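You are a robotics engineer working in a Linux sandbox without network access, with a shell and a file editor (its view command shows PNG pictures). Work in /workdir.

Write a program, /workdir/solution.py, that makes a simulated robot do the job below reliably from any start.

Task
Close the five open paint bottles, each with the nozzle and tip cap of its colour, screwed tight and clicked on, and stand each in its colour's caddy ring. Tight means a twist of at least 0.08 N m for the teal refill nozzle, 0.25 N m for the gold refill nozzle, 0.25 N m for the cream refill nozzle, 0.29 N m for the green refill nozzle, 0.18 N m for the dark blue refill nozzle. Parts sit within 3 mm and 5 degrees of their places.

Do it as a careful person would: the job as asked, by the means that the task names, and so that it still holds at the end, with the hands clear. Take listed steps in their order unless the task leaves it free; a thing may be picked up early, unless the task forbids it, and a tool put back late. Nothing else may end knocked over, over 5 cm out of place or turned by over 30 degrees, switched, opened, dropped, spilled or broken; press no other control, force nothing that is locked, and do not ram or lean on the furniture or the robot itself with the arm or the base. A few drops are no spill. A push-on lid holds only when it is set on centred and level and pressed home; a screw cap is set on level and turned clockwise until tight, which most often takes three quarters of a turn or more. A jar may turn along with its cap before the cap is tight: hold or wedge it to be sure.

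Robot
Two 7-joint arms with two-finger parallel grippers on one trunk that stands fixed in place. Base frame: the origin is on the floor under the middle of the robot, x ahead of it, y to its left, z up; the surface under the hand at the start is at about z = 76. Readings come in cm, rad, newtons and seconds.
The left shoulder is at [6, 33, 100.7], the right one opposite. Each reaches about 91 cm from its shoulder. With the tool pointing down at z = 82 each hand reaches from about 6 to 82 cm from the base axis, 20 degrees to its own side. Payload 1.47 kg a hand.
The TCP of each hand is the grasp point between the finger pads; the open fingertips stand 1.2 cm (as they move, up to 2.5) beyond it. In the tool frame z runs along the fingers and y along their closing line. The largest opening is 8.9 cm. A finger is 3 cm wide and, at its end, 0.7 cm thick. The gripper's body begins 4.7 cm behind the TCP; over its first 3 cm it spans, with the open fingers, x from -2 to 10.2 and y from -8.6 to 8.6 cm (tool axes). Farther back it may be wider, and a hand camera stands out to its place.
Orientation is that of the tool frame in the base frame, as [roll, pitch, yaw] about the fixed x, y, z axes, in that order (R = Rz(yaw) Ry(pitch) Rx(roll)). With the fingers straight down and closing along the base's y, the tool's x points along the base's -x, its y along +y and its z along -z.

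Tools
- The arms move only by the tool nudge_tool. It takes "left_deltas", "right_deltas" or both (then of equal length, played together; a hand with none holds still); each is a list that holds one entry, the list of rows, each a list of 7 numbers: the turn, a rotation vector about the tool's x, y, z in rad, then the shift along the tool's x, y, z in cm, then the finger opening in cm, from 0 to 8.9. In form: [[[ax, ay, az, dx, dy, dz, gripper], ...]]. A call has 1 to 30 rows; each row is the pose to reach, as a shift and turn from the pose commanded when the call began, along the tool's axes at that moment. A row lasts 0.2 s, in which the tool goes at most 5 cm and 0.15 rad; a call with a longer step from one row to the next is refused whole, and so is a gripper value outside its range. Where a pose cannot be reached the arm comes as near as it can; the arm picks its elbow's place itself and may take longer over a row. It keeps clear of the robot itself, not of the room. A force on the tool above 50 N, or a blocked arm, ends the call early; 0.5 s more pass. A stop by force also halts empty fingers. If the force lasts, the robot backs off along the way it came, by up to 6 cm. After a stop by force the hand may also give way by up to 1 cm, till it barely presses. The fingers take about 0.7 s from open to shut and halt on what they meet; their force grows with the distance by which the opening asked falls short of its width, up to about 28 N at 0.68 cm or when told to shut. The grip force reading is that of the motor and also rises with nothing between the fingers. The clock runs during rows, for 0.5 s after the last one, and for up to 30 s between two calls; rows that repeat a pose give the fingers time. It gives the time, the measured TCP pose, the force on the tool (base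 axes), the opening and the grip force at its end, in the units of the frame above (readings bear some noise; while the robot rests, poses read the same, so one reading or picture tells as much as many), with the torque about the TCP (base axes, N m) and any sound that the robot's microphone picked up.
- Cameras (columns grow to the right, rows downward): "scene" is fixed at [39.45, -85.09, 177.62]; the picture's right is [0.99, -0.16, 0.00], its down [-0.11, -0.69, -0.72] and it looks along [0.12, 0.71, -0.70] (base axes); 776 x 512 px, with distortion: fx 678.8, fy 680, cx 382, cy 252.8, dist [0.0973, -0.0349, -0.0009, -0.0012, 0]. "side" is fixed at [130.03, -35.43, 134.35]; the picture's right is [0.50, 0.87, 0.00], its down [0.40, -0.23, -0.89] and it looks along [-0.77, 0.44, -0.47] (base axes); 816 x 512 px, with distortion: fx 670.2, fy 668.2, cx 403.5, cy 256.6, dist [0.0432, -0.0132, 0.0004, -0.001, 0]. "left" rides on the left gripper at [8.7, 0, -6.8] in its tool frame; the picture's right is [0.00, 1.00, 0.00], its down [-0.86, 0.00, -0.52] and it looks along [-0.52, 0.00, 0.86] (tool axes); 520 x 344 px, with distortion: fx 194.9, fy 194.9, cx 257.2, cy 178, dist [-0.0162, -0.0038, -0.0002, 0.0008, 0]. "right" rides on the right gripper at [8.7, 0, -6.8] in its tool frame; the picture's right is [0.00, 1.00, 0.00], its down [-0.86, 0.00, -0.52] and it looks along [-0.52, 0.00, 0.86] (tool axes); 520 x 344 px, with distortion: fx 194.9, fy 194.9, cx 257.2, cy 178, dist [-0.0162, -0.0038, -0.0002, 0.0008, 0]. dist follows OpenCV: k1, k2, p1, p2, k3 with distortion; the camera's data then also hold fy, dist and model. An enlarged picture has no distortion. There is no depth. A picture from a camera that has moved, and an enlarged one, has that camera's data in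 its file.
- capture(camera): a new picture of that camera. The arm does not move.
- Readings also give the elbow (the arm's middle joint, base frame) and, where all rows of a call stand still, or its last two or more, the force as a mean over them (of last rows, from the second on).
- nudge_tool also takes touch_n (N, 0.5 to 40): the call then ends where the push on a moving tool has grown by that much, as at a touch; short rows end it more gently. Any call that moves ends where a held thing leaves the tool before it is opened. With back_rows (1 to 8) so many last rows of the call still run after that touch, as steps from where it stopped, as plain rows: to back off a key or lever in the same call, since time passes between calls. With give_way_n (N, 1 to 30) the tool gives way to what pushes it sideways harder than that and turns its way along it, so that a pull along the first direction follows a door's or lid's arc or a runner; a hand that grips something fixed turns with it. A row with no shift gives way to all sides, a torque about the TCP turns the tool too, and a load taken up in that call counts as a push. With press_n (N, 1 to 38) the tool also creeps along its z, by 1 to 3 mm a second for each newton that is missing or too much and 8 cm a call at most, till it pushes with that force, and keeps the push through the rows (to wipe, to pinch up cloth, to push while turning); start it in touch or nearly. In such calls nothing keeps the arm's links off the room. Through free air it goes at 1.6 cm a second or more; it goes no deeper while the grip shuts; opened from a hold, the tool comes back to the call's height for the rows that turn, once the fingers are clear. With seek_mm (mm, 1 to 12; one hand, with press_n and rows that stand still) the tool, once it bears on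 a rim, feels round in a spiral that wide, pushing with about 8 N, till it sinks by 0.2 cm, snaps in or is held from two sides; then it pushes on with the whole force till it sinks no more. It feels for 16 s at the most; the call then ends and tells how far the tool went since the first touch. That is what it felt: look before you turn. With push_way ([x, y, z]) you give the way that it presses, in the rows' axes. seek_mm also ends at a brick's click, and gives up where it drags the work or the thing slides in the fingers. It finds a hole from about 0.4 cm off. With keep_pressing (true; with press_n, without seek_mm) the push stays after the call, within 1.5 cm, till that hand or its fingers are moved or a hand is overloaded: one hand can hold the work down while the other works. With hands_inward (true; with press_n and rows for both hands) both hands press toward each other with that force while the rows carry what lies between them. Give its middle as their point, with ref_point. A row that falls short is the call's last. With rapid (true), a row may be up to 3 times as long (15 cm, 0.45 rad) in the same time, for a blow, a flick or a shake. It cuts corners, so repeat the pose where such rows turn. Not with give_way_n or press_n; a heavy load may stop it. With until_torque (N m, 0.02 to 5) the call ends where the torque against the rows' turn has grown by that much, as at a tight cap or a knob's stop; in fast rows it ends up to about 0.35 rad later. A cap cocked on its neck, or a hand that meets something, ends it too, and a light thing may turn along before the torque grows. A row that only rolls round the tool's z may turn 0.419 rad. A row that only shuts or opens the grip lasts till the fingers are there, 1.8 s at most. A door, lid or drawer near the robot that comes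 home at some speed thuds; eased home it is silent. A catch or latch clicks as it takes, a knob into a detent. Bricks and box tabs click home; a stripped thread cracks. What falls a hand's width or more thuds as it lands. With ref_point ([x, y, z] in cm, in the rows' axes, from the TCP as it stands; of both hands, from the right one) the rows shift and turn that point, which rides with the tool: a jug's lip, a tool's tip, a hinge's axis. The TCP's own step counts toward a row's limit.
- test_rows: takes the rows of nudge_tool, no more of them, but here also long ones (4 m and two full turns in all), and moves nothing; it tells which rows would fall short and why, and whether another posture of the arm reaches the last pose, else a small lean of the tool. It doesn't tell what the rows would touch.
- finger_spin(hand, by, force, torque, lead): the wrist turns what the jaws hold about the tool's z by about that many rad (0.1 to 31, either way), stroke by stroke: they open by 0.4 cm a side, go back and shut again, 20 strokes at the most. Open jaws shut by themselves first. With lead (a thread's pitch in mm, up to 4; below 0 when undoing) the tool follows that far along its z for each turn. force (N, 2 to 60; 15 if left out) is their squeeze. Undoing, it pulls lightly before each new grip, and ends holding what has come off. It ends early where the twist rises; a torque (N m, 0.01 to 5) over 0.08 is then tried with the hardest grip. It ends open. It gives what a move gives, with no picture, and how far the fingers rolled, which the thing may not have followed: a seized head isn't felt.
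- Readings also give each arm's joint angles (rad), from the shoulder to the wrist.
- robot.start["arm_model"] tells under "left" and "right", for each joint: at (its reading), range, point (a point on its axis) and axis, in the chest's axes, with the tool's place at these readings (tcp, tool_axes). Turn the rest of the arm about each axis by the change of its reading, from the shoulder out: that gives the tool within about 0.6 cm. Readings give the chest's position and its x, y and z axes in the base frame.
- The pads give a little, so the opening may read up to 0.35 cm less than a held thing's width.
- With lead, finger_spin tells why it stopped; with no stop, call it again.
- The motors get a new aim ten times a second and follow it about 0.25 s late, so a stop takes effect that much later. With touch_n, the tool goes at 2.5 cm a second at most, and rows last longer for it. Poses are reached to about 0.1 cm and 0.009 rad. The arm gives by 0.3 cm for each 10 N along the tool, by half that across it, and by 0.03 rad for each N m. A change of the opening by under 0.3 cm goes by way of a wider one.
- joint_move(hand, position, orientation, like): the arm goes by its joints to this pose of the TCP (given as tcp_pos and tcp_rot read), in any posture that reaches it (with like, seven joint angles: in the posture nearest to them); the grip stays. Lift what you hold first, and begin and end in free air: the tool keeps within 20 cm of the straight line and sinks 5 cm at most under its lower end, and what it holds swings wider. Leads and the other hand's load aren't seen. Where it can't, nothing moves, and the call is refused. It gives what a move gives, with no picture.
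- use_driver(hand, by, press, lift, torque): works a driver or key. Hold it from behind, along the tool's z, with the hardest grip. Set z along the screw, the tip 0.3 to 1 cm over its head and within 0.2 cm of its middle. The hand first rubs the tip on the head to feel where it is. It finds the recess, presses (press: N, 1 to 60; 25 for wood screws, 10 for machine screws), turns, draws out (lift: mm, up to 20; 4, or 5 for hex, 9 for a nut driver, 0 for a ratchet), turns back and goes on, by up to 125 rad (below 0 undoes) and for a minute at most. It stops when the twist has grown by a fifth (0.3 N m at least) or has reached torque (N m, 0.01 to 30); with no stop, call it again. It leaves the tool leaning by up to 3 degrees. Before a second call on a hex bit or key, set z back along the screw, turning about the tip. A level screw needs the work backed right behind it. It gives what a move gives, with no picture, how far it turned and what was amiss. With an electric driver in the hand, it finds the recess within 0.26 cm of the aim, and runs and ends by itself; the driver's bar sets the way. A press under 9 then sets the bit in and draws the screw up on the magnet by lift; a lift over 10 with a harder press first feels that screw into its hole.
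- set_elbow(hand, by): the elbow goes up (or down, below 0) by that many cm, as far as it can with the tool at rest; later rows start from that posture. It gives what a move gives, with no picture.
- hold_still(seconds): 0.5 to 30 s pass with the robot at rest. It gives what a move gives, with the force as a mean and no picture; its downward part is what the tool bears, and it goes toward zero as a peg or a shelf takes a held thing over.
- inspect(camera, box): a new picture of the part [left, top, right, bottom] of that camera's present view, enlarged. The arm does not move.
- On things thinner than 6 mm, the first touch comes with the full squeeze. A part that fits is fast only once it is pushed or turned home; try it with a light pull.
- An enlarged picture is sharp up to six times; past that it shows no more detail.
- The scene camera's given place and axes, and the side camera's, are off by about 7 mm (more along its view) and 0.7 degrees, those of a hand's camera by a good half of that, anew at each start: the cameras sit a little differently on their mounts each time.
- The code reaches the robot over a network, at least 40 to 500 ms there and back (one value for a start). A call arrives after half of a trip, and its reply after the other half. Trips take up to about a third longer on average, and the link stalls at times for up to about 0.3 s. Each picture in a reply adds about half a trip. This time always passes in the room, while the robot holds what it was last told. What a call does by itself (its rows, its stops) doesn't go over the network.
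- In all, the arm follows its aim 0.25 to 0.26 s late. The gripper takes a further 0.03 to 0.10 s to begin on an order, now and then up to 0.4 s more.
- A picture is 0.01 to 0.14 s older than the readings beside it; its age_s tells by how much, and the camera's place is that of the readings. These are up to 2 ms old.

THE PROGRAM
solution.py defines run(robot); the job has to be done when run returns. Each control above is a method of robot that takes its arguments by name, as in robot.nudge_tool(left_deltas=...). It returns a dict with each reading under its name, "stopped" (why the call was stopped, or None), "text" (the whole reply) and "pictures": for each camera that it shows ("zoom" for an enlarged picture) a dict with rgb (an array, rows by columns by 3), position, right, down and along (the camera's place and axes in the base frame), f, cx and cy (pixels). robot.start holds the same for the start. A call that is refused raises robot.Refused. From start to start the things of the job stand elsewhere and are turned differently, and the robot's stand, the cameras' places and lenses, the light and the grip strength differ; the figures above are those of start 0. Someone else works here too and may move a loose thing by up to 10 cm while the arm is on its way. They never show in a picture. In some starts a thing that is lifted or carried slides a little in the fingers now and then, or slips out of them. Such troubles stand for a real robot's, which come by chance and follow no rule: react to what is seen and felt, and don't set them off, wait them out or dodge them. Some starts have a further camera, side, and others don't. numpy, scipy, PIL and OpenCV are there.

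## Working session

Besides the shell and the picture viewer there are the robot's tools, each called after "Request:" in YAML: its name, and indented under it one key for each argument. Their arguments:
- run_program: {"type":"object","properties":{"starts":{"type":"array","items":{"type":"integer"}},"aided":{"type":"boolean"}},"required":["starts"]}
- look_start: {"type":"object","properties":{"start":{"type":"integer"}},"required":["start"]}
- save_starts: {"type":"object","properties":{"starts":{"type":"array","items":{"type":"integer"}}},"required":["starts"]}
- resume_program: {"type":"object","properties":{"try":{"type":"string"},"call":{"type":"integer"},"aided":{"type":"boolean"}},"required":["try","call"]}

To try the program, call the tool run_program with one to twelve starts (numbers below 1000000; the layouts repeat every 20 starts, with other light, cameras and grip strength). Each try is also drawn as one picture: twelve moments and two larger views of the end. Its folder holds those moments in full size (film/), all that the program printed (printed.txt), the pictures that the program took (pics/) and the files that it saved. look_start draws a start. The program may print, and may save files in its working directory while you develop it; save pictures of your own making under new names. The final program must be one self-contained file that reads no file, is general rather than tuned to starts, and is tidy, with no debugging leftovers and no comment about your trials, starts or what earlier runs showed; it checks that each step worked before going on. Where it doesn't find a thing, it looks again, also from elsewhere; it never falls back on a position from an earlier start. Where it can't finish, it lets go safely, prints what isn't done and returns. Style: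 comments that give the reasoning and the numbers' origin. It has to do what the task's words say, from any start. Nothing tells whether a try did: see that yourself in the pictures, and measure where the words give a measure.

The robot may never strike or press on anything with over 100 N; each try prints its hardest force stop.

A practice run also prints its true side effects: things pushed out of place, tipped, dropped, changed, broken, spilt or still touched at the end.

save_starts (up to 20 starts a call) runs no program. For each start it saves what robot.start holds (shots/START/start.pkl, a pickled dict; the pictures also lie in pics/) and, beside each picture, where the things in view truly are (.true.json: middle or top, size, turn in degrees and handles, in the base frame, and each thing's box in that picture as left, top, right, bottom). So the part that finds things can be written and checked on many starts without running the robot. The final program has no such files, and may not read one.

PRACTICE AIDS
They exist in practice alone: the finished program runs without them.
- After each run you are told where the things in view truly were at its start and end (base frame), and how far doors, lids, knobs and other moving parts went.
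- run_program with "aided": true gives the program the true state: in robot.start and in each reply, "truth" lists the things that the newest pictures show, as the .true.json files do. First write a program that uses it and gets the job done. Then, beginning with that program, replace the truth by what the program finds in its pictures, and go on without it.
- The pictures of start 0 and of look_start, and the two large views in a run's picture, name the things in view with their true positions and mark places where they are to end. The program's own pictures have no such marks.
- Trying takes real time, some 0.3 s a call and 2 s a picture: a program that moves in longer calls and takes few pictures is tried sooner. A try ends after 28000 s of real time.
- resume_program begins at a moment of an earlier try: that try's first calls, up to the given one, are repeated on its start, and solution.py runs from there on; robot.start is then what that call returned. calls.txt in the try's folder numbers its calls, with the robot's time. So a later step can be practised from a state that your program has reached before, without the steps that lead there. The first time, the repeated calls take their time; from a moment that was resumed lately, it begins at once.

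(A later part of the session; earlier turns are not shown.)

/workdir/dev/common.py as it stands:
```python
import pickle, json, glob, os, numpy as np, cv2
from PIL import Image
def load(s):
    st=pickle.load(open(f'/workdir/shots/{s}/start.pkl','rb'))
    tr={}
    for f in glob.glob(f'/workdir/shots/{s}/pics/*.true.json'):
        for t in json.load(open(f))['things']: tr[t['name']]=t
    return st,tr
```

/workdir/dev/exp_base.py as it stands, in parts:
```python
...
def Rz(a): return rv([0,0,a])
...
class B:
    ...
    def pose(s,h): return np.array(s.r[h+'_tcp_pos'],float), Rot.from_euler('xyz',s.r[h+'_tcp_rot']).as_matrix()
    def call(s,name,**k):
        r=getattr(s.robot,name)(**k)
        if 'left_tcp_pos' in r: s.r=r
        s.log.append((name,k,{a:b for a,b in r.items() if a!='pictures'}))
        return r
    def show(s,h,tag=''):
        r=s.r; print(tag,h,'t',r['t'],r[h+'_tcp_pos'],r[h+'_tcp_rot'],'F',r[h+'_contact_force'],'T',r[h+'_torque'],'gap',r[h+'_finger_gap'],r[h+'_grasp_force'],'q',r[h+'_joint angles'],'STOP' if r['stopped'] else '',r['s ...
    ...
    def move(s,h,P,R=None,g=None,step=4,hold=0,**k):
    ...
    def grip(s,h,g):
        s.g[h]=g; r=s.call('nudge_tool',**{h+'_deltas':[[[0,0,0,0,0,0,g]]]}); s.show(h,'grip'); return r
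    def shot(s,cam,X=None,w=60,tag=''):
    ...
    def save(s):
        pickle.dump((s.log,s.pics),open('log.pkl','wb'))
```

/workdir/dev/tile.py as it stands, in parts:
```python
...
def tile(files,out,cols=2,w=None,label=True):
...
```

```bash
cd /workdir; cat runs/003_start0/printed.txt | cut -c1-260
```

```text
 left t 0.0 [39.28, 24.5, 108.69] [-3.142, 0.0, 3.142] F [-0.2, 0.1, 0.1] T [0.0, 0.0, -0.03] gap 8.85 0.0 q [0.613, -0.476, -0.274, 2.131, -0.126, 1.473, -2.763]  
 right t 0.0 [37.16, -12.39, 110.85] [3.142, 0.0, 3.141] F [-0.1, 0.9, 0.1] T [0.0, -0.01, -0.05] gap 8.87 0.1 q [1.021, -0.37, -0.344, 1.977, -0.122, 1.513, -2.436]  
zero right t 1.1 [37.16, -12.38, 110.85] [3.142, 0.0, 3.141] F [0.0, -0.7, -0.5] T [0.01, 0.01, 0.02] gap 8.87 0.1 q [1.021, -0.37, -0.344, 1.977, -0.122, 1.515, -2.436]  
4x right t 2.4 [41.21, -12.23, 110.82] [3.142, -0.002, 3.141] F [0.0, -0.6, 0.6] T [0.01, -0.01, -0.03] gap 8.87 0.1 q [1.009, -0.25, -0.405, 1.873, -0.098, 1.499, -2.52]  
still right t 4.2 [41.2, -12.23, 110.83] [3.142, 0.0, 3.141] F [0.0, -0.8, -0.9] T [0.01, -0.02, 0.03] gap 8.87 0.1 q [1.009, -0.251, -0.405, 1.874, -0.098, 1.499, -2.519]  
back right t 5.3 [37.31, -12.15, 110.91] [3.142, 0.002, 3.141] F [-0.2, -0.7, -0.2] T [0.01, -0.04, 0.01] gap 8.87 0.0 q [1.016, -0.361, -0.339, 1.97, -0.119, 1.511, -2.438]  
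err [ 0.02 -0.19 -0.11] 0.0021 right t 7.5 [50.02, -17.19, 99.89] [3.142, -0.002, 3.141] F [0.3, -0.3, 0.1] T [0.01, 0.01, 0.01] gap 8.87 0.1 q [0.913, -0.03, -0.562, 1.976, -0.017, 1.192, -2.784]  
err [-0.08 -0.07  0.01] 0.0007 right t 8.5 [49.92, -17.07, 100.01] [3.142, 0.0, 3.141] F [-0.2, 0.8, -0.5] T [-0.01, 0.01, 0.0] gap 8.87 0.1 q [0.915, -0.033, -0.559, 1.977, -0.019, 1.192, -2.779]  
err [0.03 0.01 0.06] 0.0007 right t 9.6 [50.03, -16.99, 100.06] [3.142, 0.0, 3.141] F [0.0, -0.3, -0.2] T [0.01, -0.02, 0.01] gap 8.87 0.1 q [0.915, -0.028, -0.559, 1.97, -0.016, 1.196, -2.779]  
err [-0.07  0.04 -0.02] 0.0007 right t 10.7 [50.03, -16.96, 99.98] [3.142, 0.0, 3.141] F [0.5, 0.0, -0.7] T [-0.02, 0.03, -0.02] gap 8.87 0.0 q [0.915, -0.026, -0.559, 1.972, -0.016, 1.192, -2.78]  
err [ 0.03  0.03 -0.01] 0.0007 right t 11.7 [50.13, -16.97, 99.99] [3.142, 0.0, 3.141] F [0.5, -0.2, 0.8] T [0.03, 0.0, -0.03] gap 8.87 0.0 q [0.913, -0.023, -0.56, 1.969, -0.014, 1.194, -2.782]  
err [-0.3  -0.17  0.33] 0.0067 right t 13.2 [54.7, -20.17, 108.33] [3.136, 0.332, 2.941] F [0.3, -0.7, -0.8] T [0.02, -0.04, 0.02] gap 8.87 0.0 q [0.869, -0.171, -0.503, 1.962, -0.29, 1.058, -2.473]  
err [ 0.04  0.08 -0.07] 0.0039 right t 14.3 [55.04, -19.92, 107.93] [-3.138, 0.331, 2.938] F [-0.1, -0.3, -0.1] T [-0.02, 0.01, 0.02] gap 8.87 0.0 q [0.869, -0.15, -0.503, 1.955, -0.288, 1.052, -2.468]  
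grip right t 15.4 [55.01, -19.89, 107.9] [-3.138, 0.331, 2.939] F [0.6, 0.0, 0.3] T [-0.01, 0.02, -0.03] gap 8.87 0.1 q [0.869, -0.15, -0.503, 1.955, -0.288, 1.052, -2.468]  
grip right t 17.4 [55.02, -19.89, 107.9] [-3.138, 0.331, 2.939] F [0.3, 0.2, -0.2] T [0.02, -0.01, -0.02] gap 5.48 0.1 q [0.869, -0.15, -0.503, 1.955, -0.288, 1.052, -2.468]  
grip right t 19.4 [55.02, -19.89, 107.9] [-3.138, 0.331, 2.939] F [0.1, 0.3, -0.2] T [-0.01, -0.02, -0.01] gap 2.46 0.0 q [0.869, -0.15, -0.503, 1.955, -0.288, 1.052, -2.468]  
grip right t 21.2 [55.02, -19.89, 107.9] [-3.138, 0.331, 2.939] F [-0.3, 0.8, -0.7] T [0.03, 0.0, -0.01] gap 0.0 22.8 q [0.869, -0.15, -0.503, 1.955, -0.288, 1.052, -2.468]  
err [ 0.16 -0.02 -0.2 ] 0.0062 right t 25.0 [55.16, -20.02, 107.8] [2.808, -0.003, 1.363] F [-0.4, 0.1, -0.7] T [-0.04, -0.01, -0.03] gap 5.5 0.1 q [0.721, -0.141, -0.372, 1.962, -0.257, 1.037, -0.918]  
err [-0.02  0.02 -0.05] 0.0063 right t 26.1 [54.98, -19.98, 107.95] [2.813, 0.004, 1.372] F [0.1, -0.2, 1.5] T [-0.03, 0.03, 0.02] gap 5.5 0.1 q [0.723, -0.141, -0.37, 1.955, -0.257, 1.049, -0.927]  
err [-0.01  0.07  0.03] 0.0021 right t 30.6 [51.99, -14.93, 100.03] [-3.142, -0.002, -3.142] F [1.2, 0.2, -0.4] T [-0.04, 0.0, 0.05] gap 8.87 0.0 q [0.77, 0.068, -0.408, 1.871, 0.03, 1.21, -2.789]  
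err [-0.04 -0.08  0.  ] 0.0042 right t 34.8 [49.96, -5.08, 98.0] [-3.14, 0.003, 1.944] F [-0.2, -0.3, -0.1] T [0.0, 0.04, -0.04] gap 8.87 0.2 q [0.887, 0.173, -0.346, 1.803, 0.061, 1.178, -1.422]  
err [ 0.06 -0.04 -0.04] 0.0064 right t 39.4 [58.06, -15.04, 97.96] [-3.136, -0.003, 0.541] F [0.4, -0.3, 1.0] T [0.0, -0.05, -0.01] gap 8.87 0.0 q [0.834, 0.305, -0.585, 1.672, 0.183, 1.216, -0.333]  
err [-0.04  0.03  0.26] 0.0051 right t 44.9 [44.96, -24.97, 95.26] [3.142, 0.504, 2.545] F [1.0, -0.8, -0.5] T [-0.06, 0.02, -0.02] gap 8.87 0.1 q [0.929, -0.461, -0.506, 2.564, -0.869, 0.908, -1.576]  
err [ 0.2   0.09 -0.17] 0.0062 right t 49.0 [55.2, -27.91, 94.83] [2.639, 0.0, 3.136] F [0.6, -0.3, -0.4] T [-0.01, -0.02, 0.02] gap 8.87 0.0 q [1.754, -0.801, -1.588, 2.007, -0.349, 1.061, -2.847]  
real 54.622533082962036
```

```bash
cd /workdir; cat > dev/ortho.py <<'E'
import numpy as np, cv2, pickle
from PIL import Image, ImageDraw
def proj(p,X):
    d=np.asarray(X)-p['position']; z=d@p['along']
    return np.stack([p['cx']+p['f']*(d@p['right'])/z, p['cy']+p['f']*(d@p['down'])/z],-1)
def ortho(p,O,U,V,ur,vr,s=25,grid=1,gam=.6):
    u=np.arange(ur[0],ur[1],1/s); v=np.arange(vr[0],vr[1],1/s)
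    X=O+u[None,:,None]*U+v[:,None,None]*V
    m=proj(p,X).astype(np.float32)
    im=cv2.remap(p['rgb'],m[...,0],m[...,1],cv2.INTER_LINEAR)
    im=(255*(im/255.)**gam).astype(np.uint8)
    I=Image.fromarray(im); d=ImageDraw.Draw(I,'RGBA')
    for a in np.arange(np.ceil(ur[0]/grid)*grid,ur[1],grid):
        x=(a-ur[0])*s; d.line([x,0,x,I.height],fill=(255,0,0,150 if round(a/grid)%5==0 else 50)); 
        if round(a/grid)%2==0: d.text((x+1,1),'%g'%a,fill=(255,255,0))
    for a in np.arange(np.ceil(vr[0]/grid)*grid,vr[1],grid):
        y=(a-vr[0])*s; d.line([0,y,I.width,y],fill=(255,0,0,150 if round(a/grid)%5==0 else 50)); 
        if round(a/grid)%2==0: d.text((1,y+1),'%g'%a,fill=(255,255,0))
    return np.array(I)
E
python3 - <<'E'
import sys; sys.path.insert(0,'dev')
from ortho import *; from tile import tile
log,pics=pickle.load(open('runs/003_start0/log.pkl','rb'))
ims=[]
# shift found so the shut finger tips sit at y=0
for p in pics[:4]:
    t,R=p['right_pose']; ims.append(ortho(p,t,R[:,1],R[:,2],(-11,11),(-12,5),s=34))
tile(ims,'v/a.png',2)
p=pics[4]; t,R=p['right_pose']; Image.fromarray(ortho(p,t,R[:,0],R[:,2],(-14,14),(-26,5),s=26)).save('v/b.png')
E
```

```text
(no output)
```

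View /workdir/v/a.png

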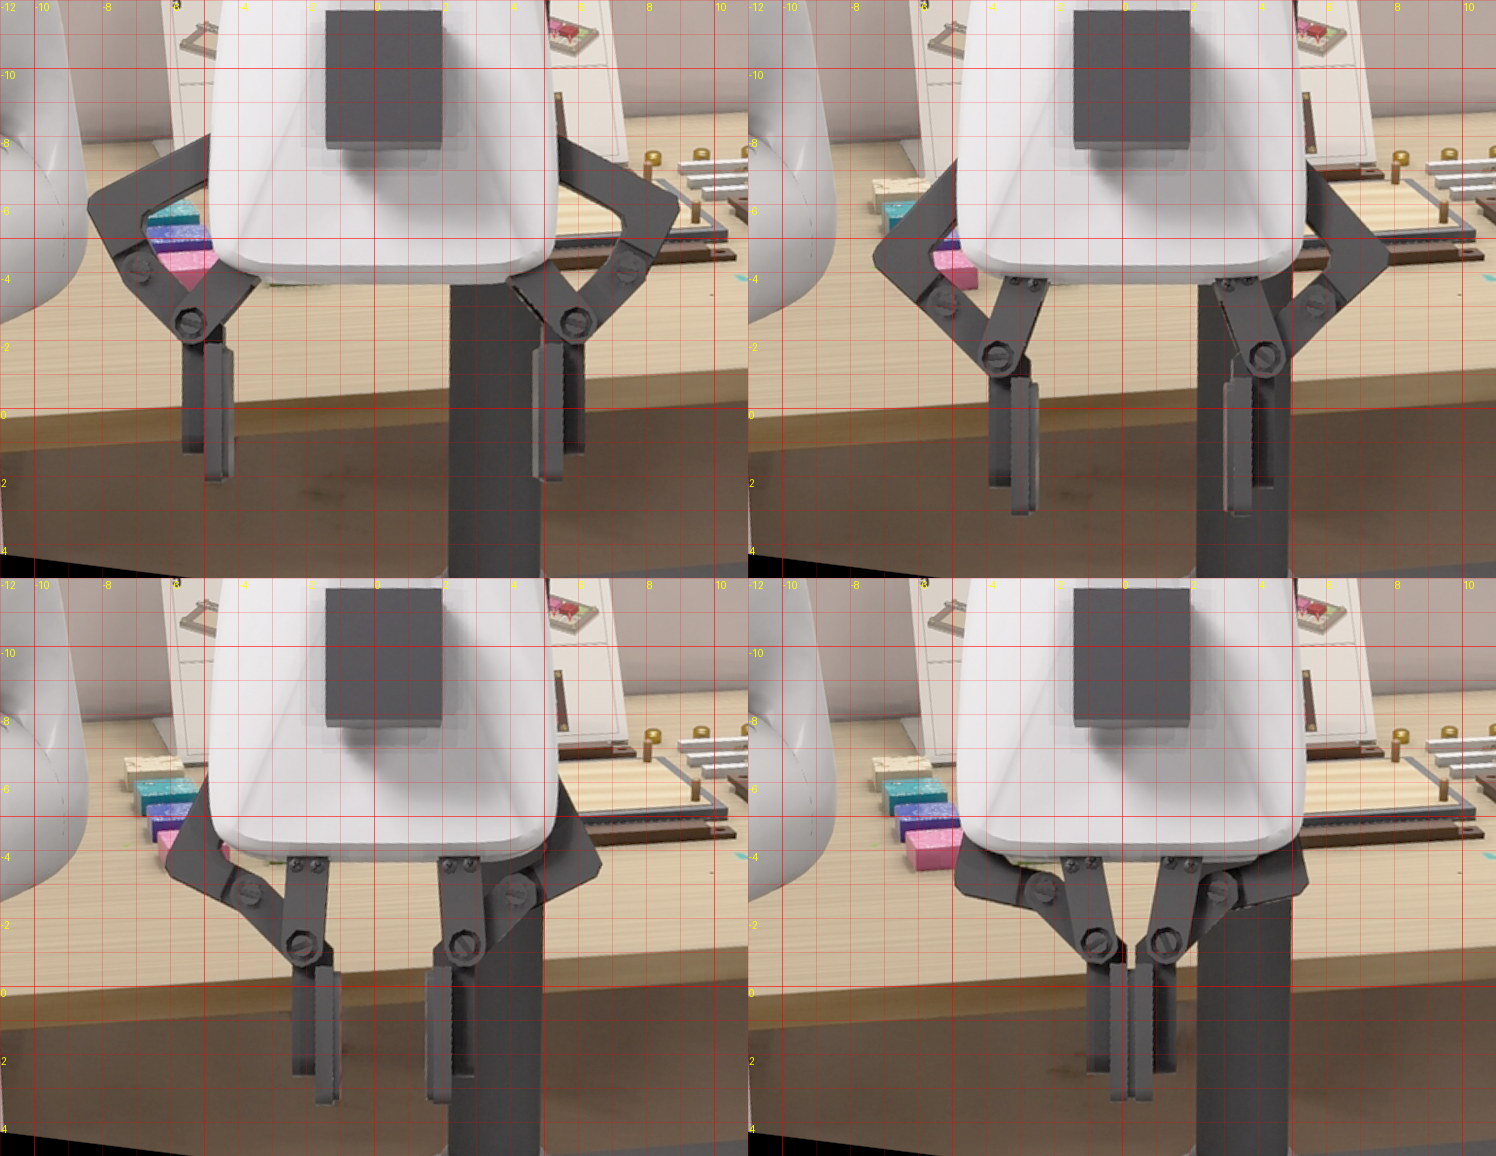

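View /workdir/v/b.png

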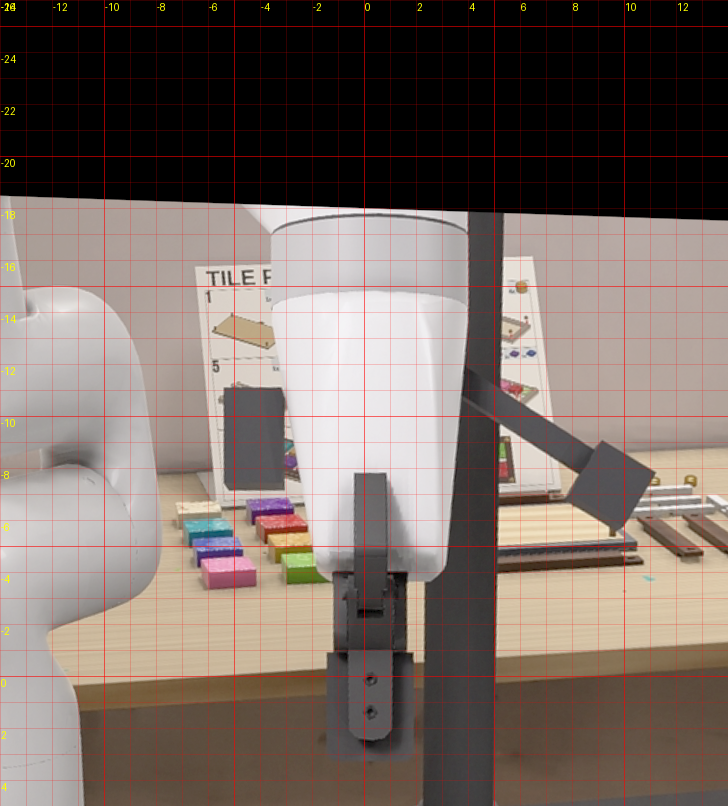

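```bash
cd /workdir
cat > dev/kin0.py <<'E'
import numpy as np
from scipy.spatial.transform import Rotation as Rot
def skew(a): return np.array([[0,-a[2],a[1]],[a[2],0,-a[0]],[-a[1],a[0],0]])
class Kin:
    def __init__(s,start,h):
        m=start['arm_model'][h]; C=np.array(start['chest axes']).T; c=np.array(start['chest position'])
        s.at=np.array(m['at']); s.lim=np.array(m['range']); s.pt=np.array(m['point'])@C.T+c; s.ax=np.array(m['axis'])@C.T
        s.ax/=np.linalg.norm(s.ax,axis=1)[:,None]
        s.tcp=C@m['tcp']+c; s.R=C@np.array(m['tool_axes']).T; s.K=[skew(a) for a in s.ax]
    def fk(s,q):
        R=np.eye(3); t=np.zeros(3); P=[];A=[]
        for i in range(7):
            P.append(R@s.pt[i]+t); A.append(R@s.ax[i])
            a=q[i]-s.at[i]; Ri=np.eye(3)+np.sin(a)*s.K[i]+(1-np.cos(a))*s.K[i]@s.K[i]
            t=t+R@(s.pt[i]-Ri@s.pt[i]); R=R@Ri
        return R@s.tcp+t,R@s.R,np.array(P),np.array(A)
    def ik(s,p,R,q,it=80):
        q=np.array(q,float)
        for _ in range(it):
            t,Rc,P,A=s.fk(q)
            e=np.r_[(p-t)/30,Rot.from_matrix(R@Rc.T).as_rotvec()]
            if np.linalg.norm(e)<1e-4: return q
            J=np.r_[np.cross(A,t-P).T/30,A.T]
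            d=J.T@np.linalg.solve(J@J.T+1e-3*np.eye(6),e); d*=min(1,.4/np.abs(d).max())
            q=np.clip(q+d,s.lim[:,0]+.05,s.lim[:,1]-.05)
        return None
def side(yaw,el):
    z=np.array([np.cos(yaw)*np.cos(el),np.sin(yaw)*np.cos(el),-np.sin(el)]); x=np.array([np.cos(yaw)*np.sin(el),np.sin(yaw)*np.sin(el),np.cos(el)])
    return np.c_[x,np.cross(z,x),z]
E
python3 - <<'E'
import sys; sys.path.insert(0,'dev')
from common import *; from kin0 import *
np.set_printoptions(precision=2,suppress=True,linewidth=200)
st,tr=load(0); k=Kin(st,'left'); rng=np.random.default_rng(0)
for P in ([45,5,84],[55,5,84]):
  for yaw in (0,-25,-50,-75,-100):
    R=side(np.radians(yaw),np.radians(8)); sols=[]
    for i in range(40):
        q=k.ik(np.array(P,float),R,rng.uniform(k.lim[:,0],k.lim[:,1])*.7)
        if q is not None:
            t,_,J,A=k.fk(q)
            if J[3][2]>110 and abs(q[2])<1.5: sols.append((J[4][2],q,J[3],J[4]))
    sols.sort(key=lambda x:-x[0]); print(P,yaw,len(sols))
    for s_ in sols[:1]+sols[len(sols)//2:][:1]+sols[-1:]: print('   q',s_[1],'elbow',s_[2],'wrist',s_[3])
E
```

```text
[45, 5, 84] 0 8
   q [ 0.5   0.41  0.52  2.57 -2.14  1.48  2.85] elbow [ 18.63  23.12 125.79] wrist [21.57  7.19 94.64]
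   q [ 1.65  1.   -0.47  2.39  1.25 -1.1   0.29] elbow [  6.21   5.74 112.68] wrist [19.55  7.19 80.23]
   q [ 0.9   0.92  0.19  2.32  1.03 -1.61  0.  ] elbow [ 21.58  11.61 114.33] wrist [19.5   5.   79.91]
[45, 5, 84] -25 0
[45, 5, 84] -50 4
   q [ 1.15  0.34 -0.67  2.74  2.76  1.38 -2.9 ] elbow [ 14.53  21.79 126.93] wrist [28.53 21.75 94.73]
   q [-0.13  0.98  0.47  2.59 -0.59 -1.49 -0.54] elbow [ 33.06  34.18 113.05] wrist [25.72 21.91 80.97]
   q [ 0.01  0.94  0.35  2.58 -0.57 -1.56 -0.42] elbow [ 32.49  30.83 114.1 ] wrist [26.29 22.47 80.57]
[45, 5, 84] -75 13
   q [-0.34  0.44  0.52  2.5   1.89  1.14 -2.97] elbow [ 22.53  36.11 125.26] wrist [37.7  27.27 94.85]
   q [-0.57  1.08  0.6   2.33 -1.43 -0.92 -0.24] elbow [ 31.04  45.68 110.58] wrist [36.67 29.13 80.13]
   q [ 0.18  0.91 -0.07  2.28 -1.17 -1.5  -0.03] elbow [ 32.02  28.61 114.46] wrist [38.2  29.57 79.91]
[45, 5, 84] -100 4
   q [ 0.61  0.64 -0.55  2.18  1.62  1.74 -2.75] elbow [ 24.73  23.11 121.62] wrist [46.2  28.61 94.38]
   q [-0.77  0.86  0.94  2.23  1.02  0.92 -2.58] elbow [ 26.35  46.67 117.58] wrist [45.08 28.89 93.79]
   q [ 0.24  1.07 -0.2   1.78 -1.58 -1.61  0.29] elbow [ 33.57  27.15 110.27] wrist [51.57 29.69 80.23]
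[55, 5, 84] 0 7
   q [ 1.8   0.89 -1.04  2.26 -2.11  0.65 -3.  ] elbow [  4.75   8.19 117.11] wrist [31.61  3.97 94.89]
   q [ 0.49  0.49  0.3   2.35 -2.33  1.3   2.81] elbow [ 21.21  23.03 124.28] wrist [31.56  7.48 94.55]
   q [ 0.77  0.95  0.11  2.12  0.85 -1.45 -0.12] elbow [ 24.83  13.75 113.4 ] wrist [29.51  4.12 79.96]
[55, 5, 84] -25 9
   q [ 1.45  0.59 -0.81  2.44 -2.9   1.07 -2.8 ] elbow [ 12.14  14.2  122.96] wrist [32.66 12.58 94.52]
   q [ 1.14  1.04 -0.58  2.35  0.26 -1.43  0.52] elbow [ 20.13   9.25 111.78] wrist [33.62 19.16 80.92]
   q [ 0.65  0.91 -0.06  2.32  0.16 -1.51  0.07] elbow [ 27.2   17.45 114.67] wrist [32.1  16.22 79.93]
[55, 5, 84] -50 6
   q [ 0.32  0.43 -0.    2.4   2.54  1.17 -2.97] elbow [ 22.12  27.65 125.15] wrist [38.96 22.09 94.85]
   q [-0.06  0.95  0.32  2.28 -0.68 -1.31 -0.24] elbow [ 32.82  32.95 113.61] wrist [37.23 23.33 80.13]
   q [ 0.18  0.92  0.08  2.25 -0.64 -1.41 -0.07] elbow [ 31.98  27.88 114.28] wrist [38.22 24.2  79.93]
[55, 5, 84] -75 7
   q [-0.63  0.8   0.86  2.16  1.62  0.8  -2.84] elbow [ 27.24  43.57 118.67] wrist [46.77 27.05 94.62]
   q [-0.33  0.63  0.52  2.16  1.76  1.03 -2.81] elbow [ 26.73  37.37 121.61] wrist [46.57 27.01 94.56]
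   q [ 0.86  0.72 -0.75  2.21  2.15  1.65 -2.6 ] elbow [ 23.29  18.5  120.12] wrist [45.15 26.72 93.9 ]
[55, 5, 84] -100 4
   q [-0.05  0.77  0.16  1.81  1.34  1.42 -2.55] elbow [ 30.12  33.31 118.14] wrist [54.95 28.93 93.7 ]
   q [ 0.72  0.98 -0.81  1.81  1.86  1.99 -2.54] elbow [ 28.27  18.39 114.  ] wrist [54.85 28.96 93.64]
   q [-0.34  0.84  0.52  1.82  1.15  1.22 -2.5 ] elbow [ 30.32  38.87 116.83] wrist [54.61 29.03 93.46]
```

```bash
cd /workdir; cat >> dev/kin0.py <<'E'
def under(yaw,el):
    R=side(yaw,el); return R*[-1,-1,1]
E
python3 - <<'E'
import sys; sys.path.insert(0,'dev')
from common import *; from kin0 import *
np.set_printoptions(precision=2,suppress=True,linewidth=200)
st,tr=load(10); k=Kin(st,'left'); rng=np.random.default_rng(0)
from scipy.spatial.transform import Slerp
for P in ([40,5,81.5],[46,4.5,81.5],[55,5,81.5],[50,25,81.5]):
  for yaw in (50,25,0,-25,-50,-75):
    R=under(np.radians(yaw),np.radians(35)); q=k.at.copy(); p0,R0=k.tcp,k.R
    sl=Slerp([0,1],Rot.from_matrix([R0,R]))
    for u in np.linspace(0,1,15):
        q=k.ik(p0+(np.array(P)-p0)*u,sl(u).as_matrix(),q)
        if q is None: break
    if q is None: print(P,yaw,'fail',u); continue
    t,_,J,A=k.fk(q); print(P,yaw,'q',q,'elbow',J[3],'wrist',J[4])
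E
```

```text
[40, 5, 81.5] 50 q [ 0.53  0.54  0.61  2.07 -1.12  1.48 -0.47] elbow [ 20.59  20.95 123.68] wrist [ 26.89  -5.31 101.23]
[40, 5, 81.5] 25 q [ 0.28  0.39  0.82  2.38 -1.46  1.25 -0.54] elbow [ 18.73  25.29 126.48] wrist [ 23.41   1.58 101.  ]
[40, 5, 81.5] 0 q [-0.98 -0.4   1.9   2.56 -1.81  0.43 -0.38] elbow [  2.91  19.57 127.09] wrist [ 23.83   7.83 101.44]
[40, 5, 81.5] -25 q [-1.16 -0.88  2.03  2.86 -0.06 -0.93 -2.15] elbow [  0.58   9.04 117.52] wrist [22.18 20.32 92.23]
[40, 5, 81.5] -50 fail 0.42857142857142855
[40, 5, 81.5] -75 fail 0.2857142857142857
[46, 4.5, 81.5] 50 q [ 0.56  0.59  0.48  1.95 -1.16  1.43 -0.57] elbow [ 21.74  20.14 122.45] wrist [ 32.21  -5.54 100.9 ]
[46, 4.5, 81.5] 25 q [ 0.38  0.42  0.6   2.26 -1.52  1.16 -0.62] elbow [ 19.68  24.35 125.68] wrist [ 29.01   1.47 100.72]
[46, 4.5, 81.5] 0 q [ 0.07  0.3   0.75  2.47 -2.    0.87 -0.62] elbow [ 18.01  28.53 127.57] wrist [ 29.34   8.9  100.74]
[46, 4.5, 81.5] -25 q [-0.56  0.45  1.16  2.53 -2.61  0.68 -0.7 ] elbow [ 20.85  36.69 126.24] wrist [ 32.77  16.11 100.41]
[46, 4.5, 81.5] -50 fail 0.42857142857142855
[46, 4.5, 81.5] -75 fail 0.2857142857142857
[55, 5, 81.5] 50 q [ 0.59  0.69  0.32  1.74 -1.2   1.34 -0.72] elbow [ 23.86  19.2  120.11] wrist [ 40.24  -4.75 100.33]
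[55, 5, 81.5] 25 q [ 0.45  0.51  0.37  2.07 -1.57  1.02 -0.74] elbow [ 21.93  23.3  123.9 ] wrist [ 37.42   2.47 100.26]
[55, 5, 81.5] 0 q [ 0.27  0.4   0.38  2.23 -2.09  0.7  -0.67] elbow [ 20.8   26.85 125.79] wrist [ 38.19   9.73 100.54]
[55, 5, 81.5] -25 q [ 0.03  0.4   0.48  2.22 -2.81  0.43 -0.43] elbow [ 21.69  30.1  125.83] wrist [ 41.61  14.74 101.33]
[55, 5, 81.5] -50 fail 0.42857142857142855
[55, 5, 81.5] -75 fail 0.2857142857142857
[50, 25, 81.5] 50 q [ 0.03  0.3   0.53  2.4  -1.47  1.1  -0.57] elbow [ 18.78  29.98 127.42] wrist [ 36.24  14.95 100.92]
[50, 25, 81.5] 25 q [-0.35  0.16  0.75  2.6  -1.99  0.82 -0.53] elbow [ 15.28  32.56 128.98] wrist [ 33.45  21.54 101.03]
[50, 25, 81.5] 0 q [-1.67 -1.06  1.92  2.82 -0.26 -1.05 -1.96] elbow [ 13.58   7.14 113.34] wrist [28.11 32.03 93.28]
[50, 25, 81.5] -25 fail 0.5
[50, 25, 81.5] -50 fail 0.2857142857142857
[50, 25, 81.5] -75 fail 0.21428571428571427
```

```bash
cd /workdir; cat > dev/e3.py <<'E'
def run(robot):
    b=B(robot); t0=time.time(); col='green'
    T={t['name']:t for t in robot.start['truth']}
    def tr(*names,cam=None):
        r=b.call('capture',camera=cam or 'scene')
        for t in r['truth']:
            T[t['name']]=t
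            if t['name'].startswith(col): print('      ',{k:v for k,v in t.items() if k not in('box','size')})
    def mv(h,P,R=None,**k):
        b.move(h,P,R,**k); b.move(h,P,R,**k)
    def say(r): print('   TEXT',[l for l in r['text'].split('\n') if not l.startswith(('left_','right_','chest','t:'))])
    try:
        kl=Kin(robot.start,'left')
        c=np.array(T[col+' refill bottle']['centre']); foot=c-[0,0,6.1]
        R=under(np.radians(10),np.radians(35)); P=foot+[0,0,4.4]-R[:,2]*1.0
        pre=P-R[:,2]*7
        q=kl.ik(pre+[0,0,10],R,[.3,.4,.6,2.3,-1.7,1.,-.6]); print(q)
        r=b.call('joint_move',hand='left',position=list(pre+[0,0,10]),orientation=list(Rot.from_matrix(R).as_euler('xyz')),like=list(q)); b.show('left','jm'); say(r)
        b.move('left',pre,R,g=7); mv('left',P,R); b.shot('left',tag='vise'); b.grip('left',0); b.shot('left',tag='vise'); tr()
        n=np.array(T[col+' refill nozzle']['centre']); nf=n-[0,0,2.1]
        Rr=Rz(-.5)@D
        b.move('right',nf+[0,0,12],Rr,g=4); mv('right',nf+[0,0,2.8],Rr); b.grip('right',0)
        b.move('right',nf+[0,0,18.5],Rr); b.shot('right',tag='held'); b.shot('right',b.pose('right')[0]+[0,0,-.5],55,'heldz'); tr()
        Rr=Rz(-.2)@D
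        mv('right',foot+[0,0,12.2+2.5+1],Rr); b.shot('right',tag='hover'); b.shot('right',foot+[0,0,13.5],60,'hoverz'); b.shot('side',foot+[0,0,12],110,'hovers')
        r=b.move('right',foot+[0,0,12.],Rr,step=.3,touch_n=3); say(r); tr()
        b.shot('side',foot+[0,0,12],70,'set')
        for i in range(3):
            r=b.call('finger_spin',hand='right',by=6.28,force=15,torque=.33,lead=3); b.show('right','spin'); say(r); tr()
            b.shot('side',foot+[0,0,12],70,'spun')
            if r['stopped'] or 'rose' in r['text'] : break
        b.g['right']=4
        b.move('right',foot+[0,0,22],None)
        b.shot('side',foot+[0,0,12],70,'screwed')
    finally:
        print('real',time.time()-t0); b.save()
E
cat dev/exp_base.py dev/kin0.py dev/e3.py > solution.py
```

```text
(no output)
```

Request:
run_program:
  starts: [10]
  aided: true

```text
start 10: the program crashed; ended at 991 s after 1007 calls; force stops 0; side effects: refill green is still touched; picture: runs/004_start10/film.png
truly, at the start (base frame, cm): bottle caddy middle [67.8, -9.3, 79.0], turned -85.0 degrees; teal refill bottle middle [58.1, 32.1, 82.9], turned -174.0 degrees; gold refill bottle middle [71.7, 22.7, 82.9], turned 26.0 degrees; cream refill bottle middle [70.7, 31.0, 82.9], turned 53.0 degrees; green refill bottle middle [46.2, 4.5, 82.9], turned 35.0 degrees; dark blue refill bottle middle [43.7, 25.9, 82.9], turned -141.0 degrees; teal refill nozzle middle [53.0, -8.5, 78.9], turned -172.0 degrees; teal tip cap middle [41.6, -32.0, 77.9], turned -19.0 degrees; gold refill nozzle middle [68.1, -43.2, 78.9], turned -7.0 degrees; gold tip cap middle [59.2, -39.5, 77.9], turned -2.0 degrees; cream refill nozzle middle [71.2, -37.4, 78.9], turned 9.0 degrees;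 cream tip cap middle [43.8, -29.5, 77.9], turned -173.0 degrees; green refill nozzle middle [57.4, -17.2, 78.9], turned -127.0 degrees; green tip cap middle [48.1, -14.6, 77.9], turned -47.0 degrees; dark blue refill nozzle middle [48.4, -4.0, 78.9], turned 118.0 degrees; dark blue tip cap middle [59.3, -44.7, 76.6], turned 179.0 degrees
truly, at the end (base frame, cm): bottle caddy middle [67.8, -9.3, 79.0], turned -85.0 degrees; teal refill bottle middle [58.1, 32.1, 82.9], turned -174.0 degrees; gold refill bottle middle [71.7, 22.7, 82.9], turned 26.0 degrees; cream refill bottle middle [70.7, 31.0, 82.9], turned 53.0 degrees; green refill bottle middle [46.3, 4.4, 82.9], turned 35.0 degrees; dark blue refill bottle middle [43.7, 25.9, 82.9], turned -141.0 degrees; teal refill nozzle middle [53.0, -8.5, 78.9], turned -172.0 degrees; teal tip cap middle [41.6, -32.0, 77.9], turned -19.0 degrees; gold refill nozzle middle [68.1, -43.2, 78.9], turned -7.0 degrees; gold tip cap middle [59.2, -39.5, 77.9], turned -2.0 degrees; cream refill nozzle middle [71.2, -37.4, 78.9], turned 9.0 degrees; cream tip cap middle [43.8, -29.5, 77.9], turned -173.0 degrees; green refill nozzle middle [57.4, -17.2, 78.9], turned -127.0 degrees; green tip cap middle [48.1, -14.6, 77.9], turned -47.0 degrees; dark blue refill nozzle middle [48.4, -4.0, 78.9], turned 118.0 degrees; dark blue tip cap middle [59.3, -44.7, 76.6], turned 179.0 degrees
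in _run_code
  File "solution.py", line 107, in run
    r=b.move('right',foot+[0,0,12.],Rr,step=.3,touch_n=3); say(r); tr()
  File "solution.py", line 31, in move
    s.call('nudge_tool',**{h+'_deltas':[rows[:30]]},**k); return s.move(h,P,R,g,step,hold,**k)
                                                                 ~~~~~~^^^^^^^^^^^^^^^^^^^^^^^
  File "solution.py", line 31, in move
    s.call('nudge_tool',**{h+'_deltas':[rows[:30]]},**k); return s.move(h,P,R,g,step,hold,**k)
                                                                 ~~~~~~^^^^^^^^^^^^^^^^^^^^^^^
  File "solution.py", line 31, in move
    s.call('nudge_tool',**{h+'_deltas':[rows[:30]]},**k); return s.move(h,P,R,g,step,hold,**k)
                                                                 ~~~~~~^^^^^^^^^^^^^^^^^^^^^^^
  [Previous line repeated 984 more times]
  File "solution.py", line 15, in call
    r=getattr(s.robot,name)(**k)
    ~~~~~~~~~^^^^^^^^^^^^^^^^^^^^^^^^^^^^^^^^^^^^^^^^^^^^^^^^^^^^^^^^^^^^^^^^^^^^^^^^^^^^^^^^^^^^
    for chunk in iterable:
                 ^^^^^^^^
    yield from _iterencode_dict(o, _current_indent_level)
    yield from chunks
    yield from chunks
    yield from chunks
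    yield from chunks
    yield buf + _floatstr(value)
                ~~~~~~~~~^^^^^^^
RecursionError: maximum recursion depth exceeded
```

```bash
cd /workdir; cat runs/004_start10/printed.txt | grep -v "tip cap" | cut -c1-420
```

```text
[ 0.26458985 -0.26456963  0.7418468   2.51295659 -1.14128831  0.77938269
 -1.1034856 ]
jm left t 2.7 [39.76, 3.34, 95.71] [3.136, 0.958, -2.974] F [0.0, 0.1, -0.2] T [0.01, -0.02, -0.01] gap 8.88 0.0 q [0.274, -0.26, 0.733, 2.512, -1.145, 0.782, -1.105]  
   TEXT []
err [-0.04 -0.1  -0.02] 0.0068 left t 3.9 [39.71, 3.26, 85.77] [-3.131, 0.963, -2.958] F [-0.3, -1.1, -0.1] T [-0.01, -0.01, -0.01] gap 7.01 0.1 q [0.243, 0.106, 0.815, 2.506, -1.529, 0.953, -0.688]  
err [ 0.06  0.16 -0.01] 0.0074 left t 5.0 [45.45, 4.52, 81.76] [3.131, 0.962, -2.972] F [0.9, -0.8, -0.1] T [0.01, -0.01, -0.03] gap 7.01 0.0 q [0.211, 0.325, 0.702, 2.412, -1.765, 0.993, -0.634]  
err [-0.09 -0.11 -0.01] 0.0056 left t 5.9 [45.3, 4.25, 81.76] [-3.135, 0.962, -2.958] F [-0.5, 0.1, -0.2] T [0.0, -0.02, 0.02] gap 7.01 0.0 q [0.215, 0.326, 0.703, 2.41, -1.765, 0.991, -0.625]  
grip left t 7.9 [45.36, 4.29, 81.87] [-3.138, 0.96, -2.969] F [-0.5, 0.4, -0.3] T [-0.02, 0.01, -0.05] gap 4.27 27.4 q [0.209, 0.319, 0.703, 2.414, -1.772, 0.981, -0.63]  
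       {'name': 'green refill bottle', 'centre': [46.3, 4.4, 82.9], 'yaw': 35.0, 'tilt': 0, 'foot_top_z': [76.8, 89.0]}
       {'name': 'green refill nozzle', 'centre': [57.4, -17.2, 78.9], 'yaw': -127.0, 'tilt': 0, 'foot_top_z': [76.8, 81.0]}
err [-2.44 -2.43  2.64] 0.0796 right t 10.5 [54.96, -19.63, 91.44] [-3.136, 0.002, 2.721] F [1.1, -0.2, 0.4] T [-0.01, -0.02, 0.04] gap 3.96 0.0 q [-1.717, -1.299, 1.356, 1.874, 1.239, 1.684, 3.063]  
err [-2.44 -2.46 11.66] 0.0795 right t 11.4 [54.96, -19.66, 91.26] [-3.138, 0.002, 2.721] F [-0.3, -0.5, 0.1] T [-0.01, 0.01, 0.01] gap 3.96 0.1 q [-1.717, -1.299, 1.36, 1.878, 1.243, 1.681, 3.06]  
err [-2.44 -2.46 11.66] 0.0795 right t 12.2 [54.96, -19.66, 91.26] [-3.138, 0.002, 2.721] F [0.1, -0.3, -0.2] T [0.01, 0.0, 0.0] gap 3.96 0.1 q [-1.717, -1.299, 1.36, 1.878, 1.243, 1.681, 3.06]  
grip right t 13.5 [54.96, -19.66, 91.27] [-3.138, 0.002, 2.721] F [0.2, -0.5, 0.7] T [-0.01, 0.0, -0.01] gap 0.01 22.5 q [-1.717, -1.299, 1.36, 1.878, 1.243, 1.681, 3.06]  
err [-2.44 -2.46 -4.03] 0.0795 right t 14.4 [54.96, -19.66, 91.27] [-3.138, 0.002, 2.721] F [0.9, 0.4, 0.0] T [0.02, 0.02, 0.02] gap 0.01 22.2 q [-1.717, -1.299, 1.36, 1.878, 1.243, 1.681, 3.06]  
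       {'name': 'green refill bottle', 'centre': [46.3, 4.4, 82.9], 'yaw': 35.0, 'tilt': 0, 'foot_top_z': [76.8, 89.0]}
       {'name': 'green refill nozzle', 'centre': [57.4, -17.2, 78.9], 'yaw': -127.0, 'tilt': 0, 'foot_top_z': [76.8, 81.0]}
err [  8.76 -24.16  -1.23] 0.2206 right t 16.1 [54.96, -19.66, 91.27] [-3.138, 0.002, 2.721] F [-0.8, 0.2, 0.1] T [0.02, -0.02, 0.0] gap 0.01 22.8 q [-1.717, -1.299, 1.36, 1.878, 1.243, 1.681, 3.06]  
err [  8.76 -24.16  -1.23] 0.2206 right t 17.0 [54.96, -19.66, 91.27] [-3.138, 0.002, 2.721] F [-0.1, 0.8, 0.3] T [0.0, 0.01, 0.03] gap 0.01 22.4 q [-1.717, -1.299, 1.36, 1.878, 1.243, 1.681, 3.06]  
real 1850.8318090438843
Traceback (most recent call last):
  File "solution.py", line 107, in run
    r=b.move('right',foot+[0,0,12.],Rr,step=.3,touch_n=3); say(r); tr()
  File "solution.py", line 31, in move
    s.call('nudge_tool',**{h+'_deltas':[rows[:30]]},**k); return s.move(h,P,R,g,step,hold,**k)
                                                                 ~~~~~~^^^^^^^^^^^^^^^^^^^^^^^
  File "solution.py", line 31, in move
    s.call('nudge_tool',**{h+'_deltas':[rows[:30]]},**k); return s.move(h,P,R,g,step,hold,**k)
                                                                 ~~~~~~^^^^^^^^^^^^^^^^^^^^^^^
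  File "solution.py", line 31, in move
    s.call('nudge_tool',**{h+'_deltas':[rows[:30]]},**k); return s.move(h,P,R,g,step,hold,**k)
                                                                 ~~~~~~^^^^^^^^^^^^^^^^^^^^^^^
  File "solution.py", line 15, in call
    r=getattr(s.robot,name)(**k)
RecursionError: maximum recursion depth exceeded
```

```bash
cd /workdir; python3 - <<'E'
import pickle
log,pics=pickle.load(open('runs/004_start10/log.pkl','rb'))
for i,(n,k,r) in enumerate(log[:22]):
    print(i,n,r.get('t'),r.get('stopped'),[l for l in r['text'].split('\n') if not l.startswith(('left_','right_','chest','t:'))], [a for a in r if not a.startswith(('left_','right_','chest','t','stopped'))])
print(log[0][2]['right_joint angles'])
import sys; sys.path.insert(0,'dev')
from common import *
for s in range(20):
    st,_=load(s); print(s,st['left_joint angles'],st['right_joint angles'])
E
```

```text
0 joint_move 2.7 None [] []
1 nudge_tool 3.9 None ["left joints allow a turn about the tool's z of: [2.269, -3.665]"] ["left joints allow a turn about the tool's z of"]
2 nudge_tool 5.0 None ["left joints allow a turn about the tool's z of: [2.443, -3.665]"] ["left joints allow a turn about the tool's z of"]
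3 nudge_tool 5.9 None ["left joints allow a turn about the tool's z of: [2.443, -3.665]"] ["left joints allow a turn about the tool's z of"]
4 capture None None ['taken'] []
5 nudge_tool 7.9 None ["left joints allow a turn about the tool's z of: [2.443, -3.665]"] ["left joints allow a turn about the tool's z of"]
6 capture None None ['taken'] []
7 capture None None ['taken'] []
8 nudge_tool 10.5 None ['right hand out of reach, approached as far as the arm can: row 7 (row 7: the arm would meet the other arm; short by 0.9 cm and 0.017 rad)', "right joints allow a turn about the tool's z of: [0.0, -6.283]"] ['right hand out of reach, approached as far as the arm can', "right joints allow a turn about the tool's z of"]
9 nudge_tool 11.4 None ['right hand out of reach, approached as far as the arm can: row 1 (row 1: the arm would meet the other arm; short by 3.0 cm and 0.017 rad)', "right joints allow a turn about the tool's z of: [0.0, -6.283]"] ['right hand out of reach, approached as far as the arm can', "right joints allow a turn about the tool's z of"]
10 nudge_tool 12.2 None ['right hand out of reach, approached as far as the arm can: row 1 (row 1: the arm would meet the other arm; short by 3.0 cm and 0.017 rad)', "right joints allow a turn about the tool's z of: [0.0, -6.283]"] ['right hand out of reach, approached as far as the arm can', "right joints allow a turn about the tool's z of"]
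11 nudge_tool 13.5 None ["right joints allow a turn about the tool's z of: [0.0, -6.283]"] ["right joints allow a turn about the tool's z of"]
12 nudge_tool 14.4 None ['right hand out of reach, approached as far as the arm can: row 1 (row 1: the arm would meet the other arm; short by 2.6 cm and 0.035 rad)', "right joints allow a turn about the tool's z of: [0.0, -6.283]"] ['right hand out of reach, approached as far as the arm can', "right joints allow a turn about the tool's z of"]
13 capture None None ['taken'] []
14 inspect None None ['4.70 times; it has an f, cx and cy of its own'] ['4.70 times; it has an f, cx and cy of its own']
15 capture None None ['taken'] []
16 nudge_tool 16.1 None ['right hand out of reach, approached as far as the arm can: row 1 (row 1: the arm would meet the other arm; short by 3.7 cm and 0.035 rad)', "right joints allow a turn about the tool's z of: [0.0, -6.283]"] ['right hand out of reach, approached as far as the arm can', "right joints allow a turn about the tool's z of"]
17 nudge_tool 17.0 None ['right hand out of reach, approached as far as the arm can: row 1 (row 1: the arm would meet the other arm; short by 3.7 cm and 0.035 rad)', "right joints allow a turn about the tool's z of: [0.0, -6.283]"] ['right hand out of reach, approached as far as the arm can', "right joints allow a turn about the tool's z of"]
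18 capture None None ['taken'] []
19 inspect None None ['3.65 times; it has an f, cx and cy of its own'] ['3.65 times; it has an f, cx and cy of its own']
20 inspect None None ['3.69 times; it has an f, cx and cy of its own'] ['3.69 times; it has an f, cx and cy of its own']
21 nudge_tool 18.8 None ['right hand out of reach, approached as far as the arm can: row 2 (row 2: the arm would meet the other arm; short by 0.5 cm and 0.0 rad)', "right joints allow a turn about the tool's z of: [0.0, -6.283]"] ['right hand out of reach, approached as far as the arm can', "right joints allow a turn about the tool's z of"]
[-1.126, -0.679, 0.81, 2.129, 0.473, 1.525, 2.679]
0 [0.613, -0.476, -0.274, 2.131, -0.126, 1.473, -2.763] [1.021, -0.37, -0.344, 1.977, -0.122, 1.513, -2.436]
1 [0.688, -0.265, -0.241, 2.009, -0.065, 1.391, -2.677] [0.977, -0.421, -0.323, 2.012, -0.131, 1.529, -2.456]
2 [0.667, -0.332, -0.255, 2.054, -0.084, 1.408, -2.704] [1.45, -0.374, -0.89, 2.126, -0.302, 1.271, -2.456]
3 [0.646, -0.429, -0.295, 2.251, -0.126, 1.306, -2.731] [1.025, -0.45, -0.367, 2.086, -0.157, 1.48, -2.436]
4 [1.299, -0.698, -0.536, 2.093, -0.337, 1.667, -2.304] [0.679, -0.215, -0.005, 1.943, -0.002, 1.414, -2.468]
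5 [0.679, -0.291, -0.246, 2.016, -0.072, 1.408, -2.688] [1.068, -0.4, -0.391, 2.084, -0.15, 1.431, -2.416]
6 [0.913, -0.34, -0.255, 1.99, -0.086, 1.484, -2.463] [1.513, -0.813, -0.922, 2.061, -0.618, 1.635, -2.41]
7 [0.702, -0.211, -0.232, 2.053, -0.051, 1.295, -2.655] [1.011, -0.449, -0.356, 2.065, -0.152, 1.501, -2.443]
8 [0.593, -0.173, 0.098, 1.969, 0.017, 1.346, -2.456] [1.304, -0.75, -0.689, 2.065, -0.452, 1.686, -2.436]
9 [1.435, -0.398, -0.85, 2.04, -0.3, 1.382, -2.457] [1.157, -0.661, -0.459, 2.103, -0.278, 1.644, -2.379]
10 [0.073, 0.11, 0.469, 1.583, -0.051, 1.461, -2.595] [-1.126, -0.679, 0.81, 2.129, 0.473, 1.525, 2.679]
11 [0.672, -0.147, 0.038, 1.881, 0.005, 1.407, -2.431] [1.4, -0.812, -1.058, 2.115, -0.686, 1.517, -2.583]
12 [0.696, -0.215, -0.021, 1.93, -0.005, 1.426, -2.466] [-1.126, -0.677, 0.808, 2.122, 0.469, 1.531, 2.679]
13 [0.667, -0.367, -0.279, 2.189, -0.103, 1.307, -2.71] [1.4, -0.545, -0.852, 2.196, -0.412, 1.346, -2.419]
14 [1.22, -0.593, -0.675, 2.073, -0.358, 1.553, -2.503] [0.998, -0.38, -0.332, 2.035, -0.122, 1.47, -2.44]
15 [0.887, -0.253, -0.403, 2.0, -0.099, 1.377, -2.627] [1.148, -0.401, -0.654, 2.143, -0.248, 1.33, -2.548]
16 [1.349, -0.618, -0.791, 2.173, -0.429, 1.445, -2.424] [0.972, -0.347, -0.304, 2.009, -0.103, 1.466, -2.445]
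17 [0.672, -0.332, -0.264, 2.108, -0.087, 1.354, -2.7] [1.384, -0.59, -0.808, 2.135, -0.417, 1.452, -2.419]
18 [0.635, -0.424, -0.271, 2.117, -0.112, 1.436, -2.74] [1.065, -0.38, -0.384, 2.056, -0.14, 1.442, -2.417]
19 [-1.37, -0.211, 0.984, 1.789, 0.176, 1.471, 2.726] [0.585, -0.11, -0.068, 1.963, -0.007, 1.288, -2.623]
```

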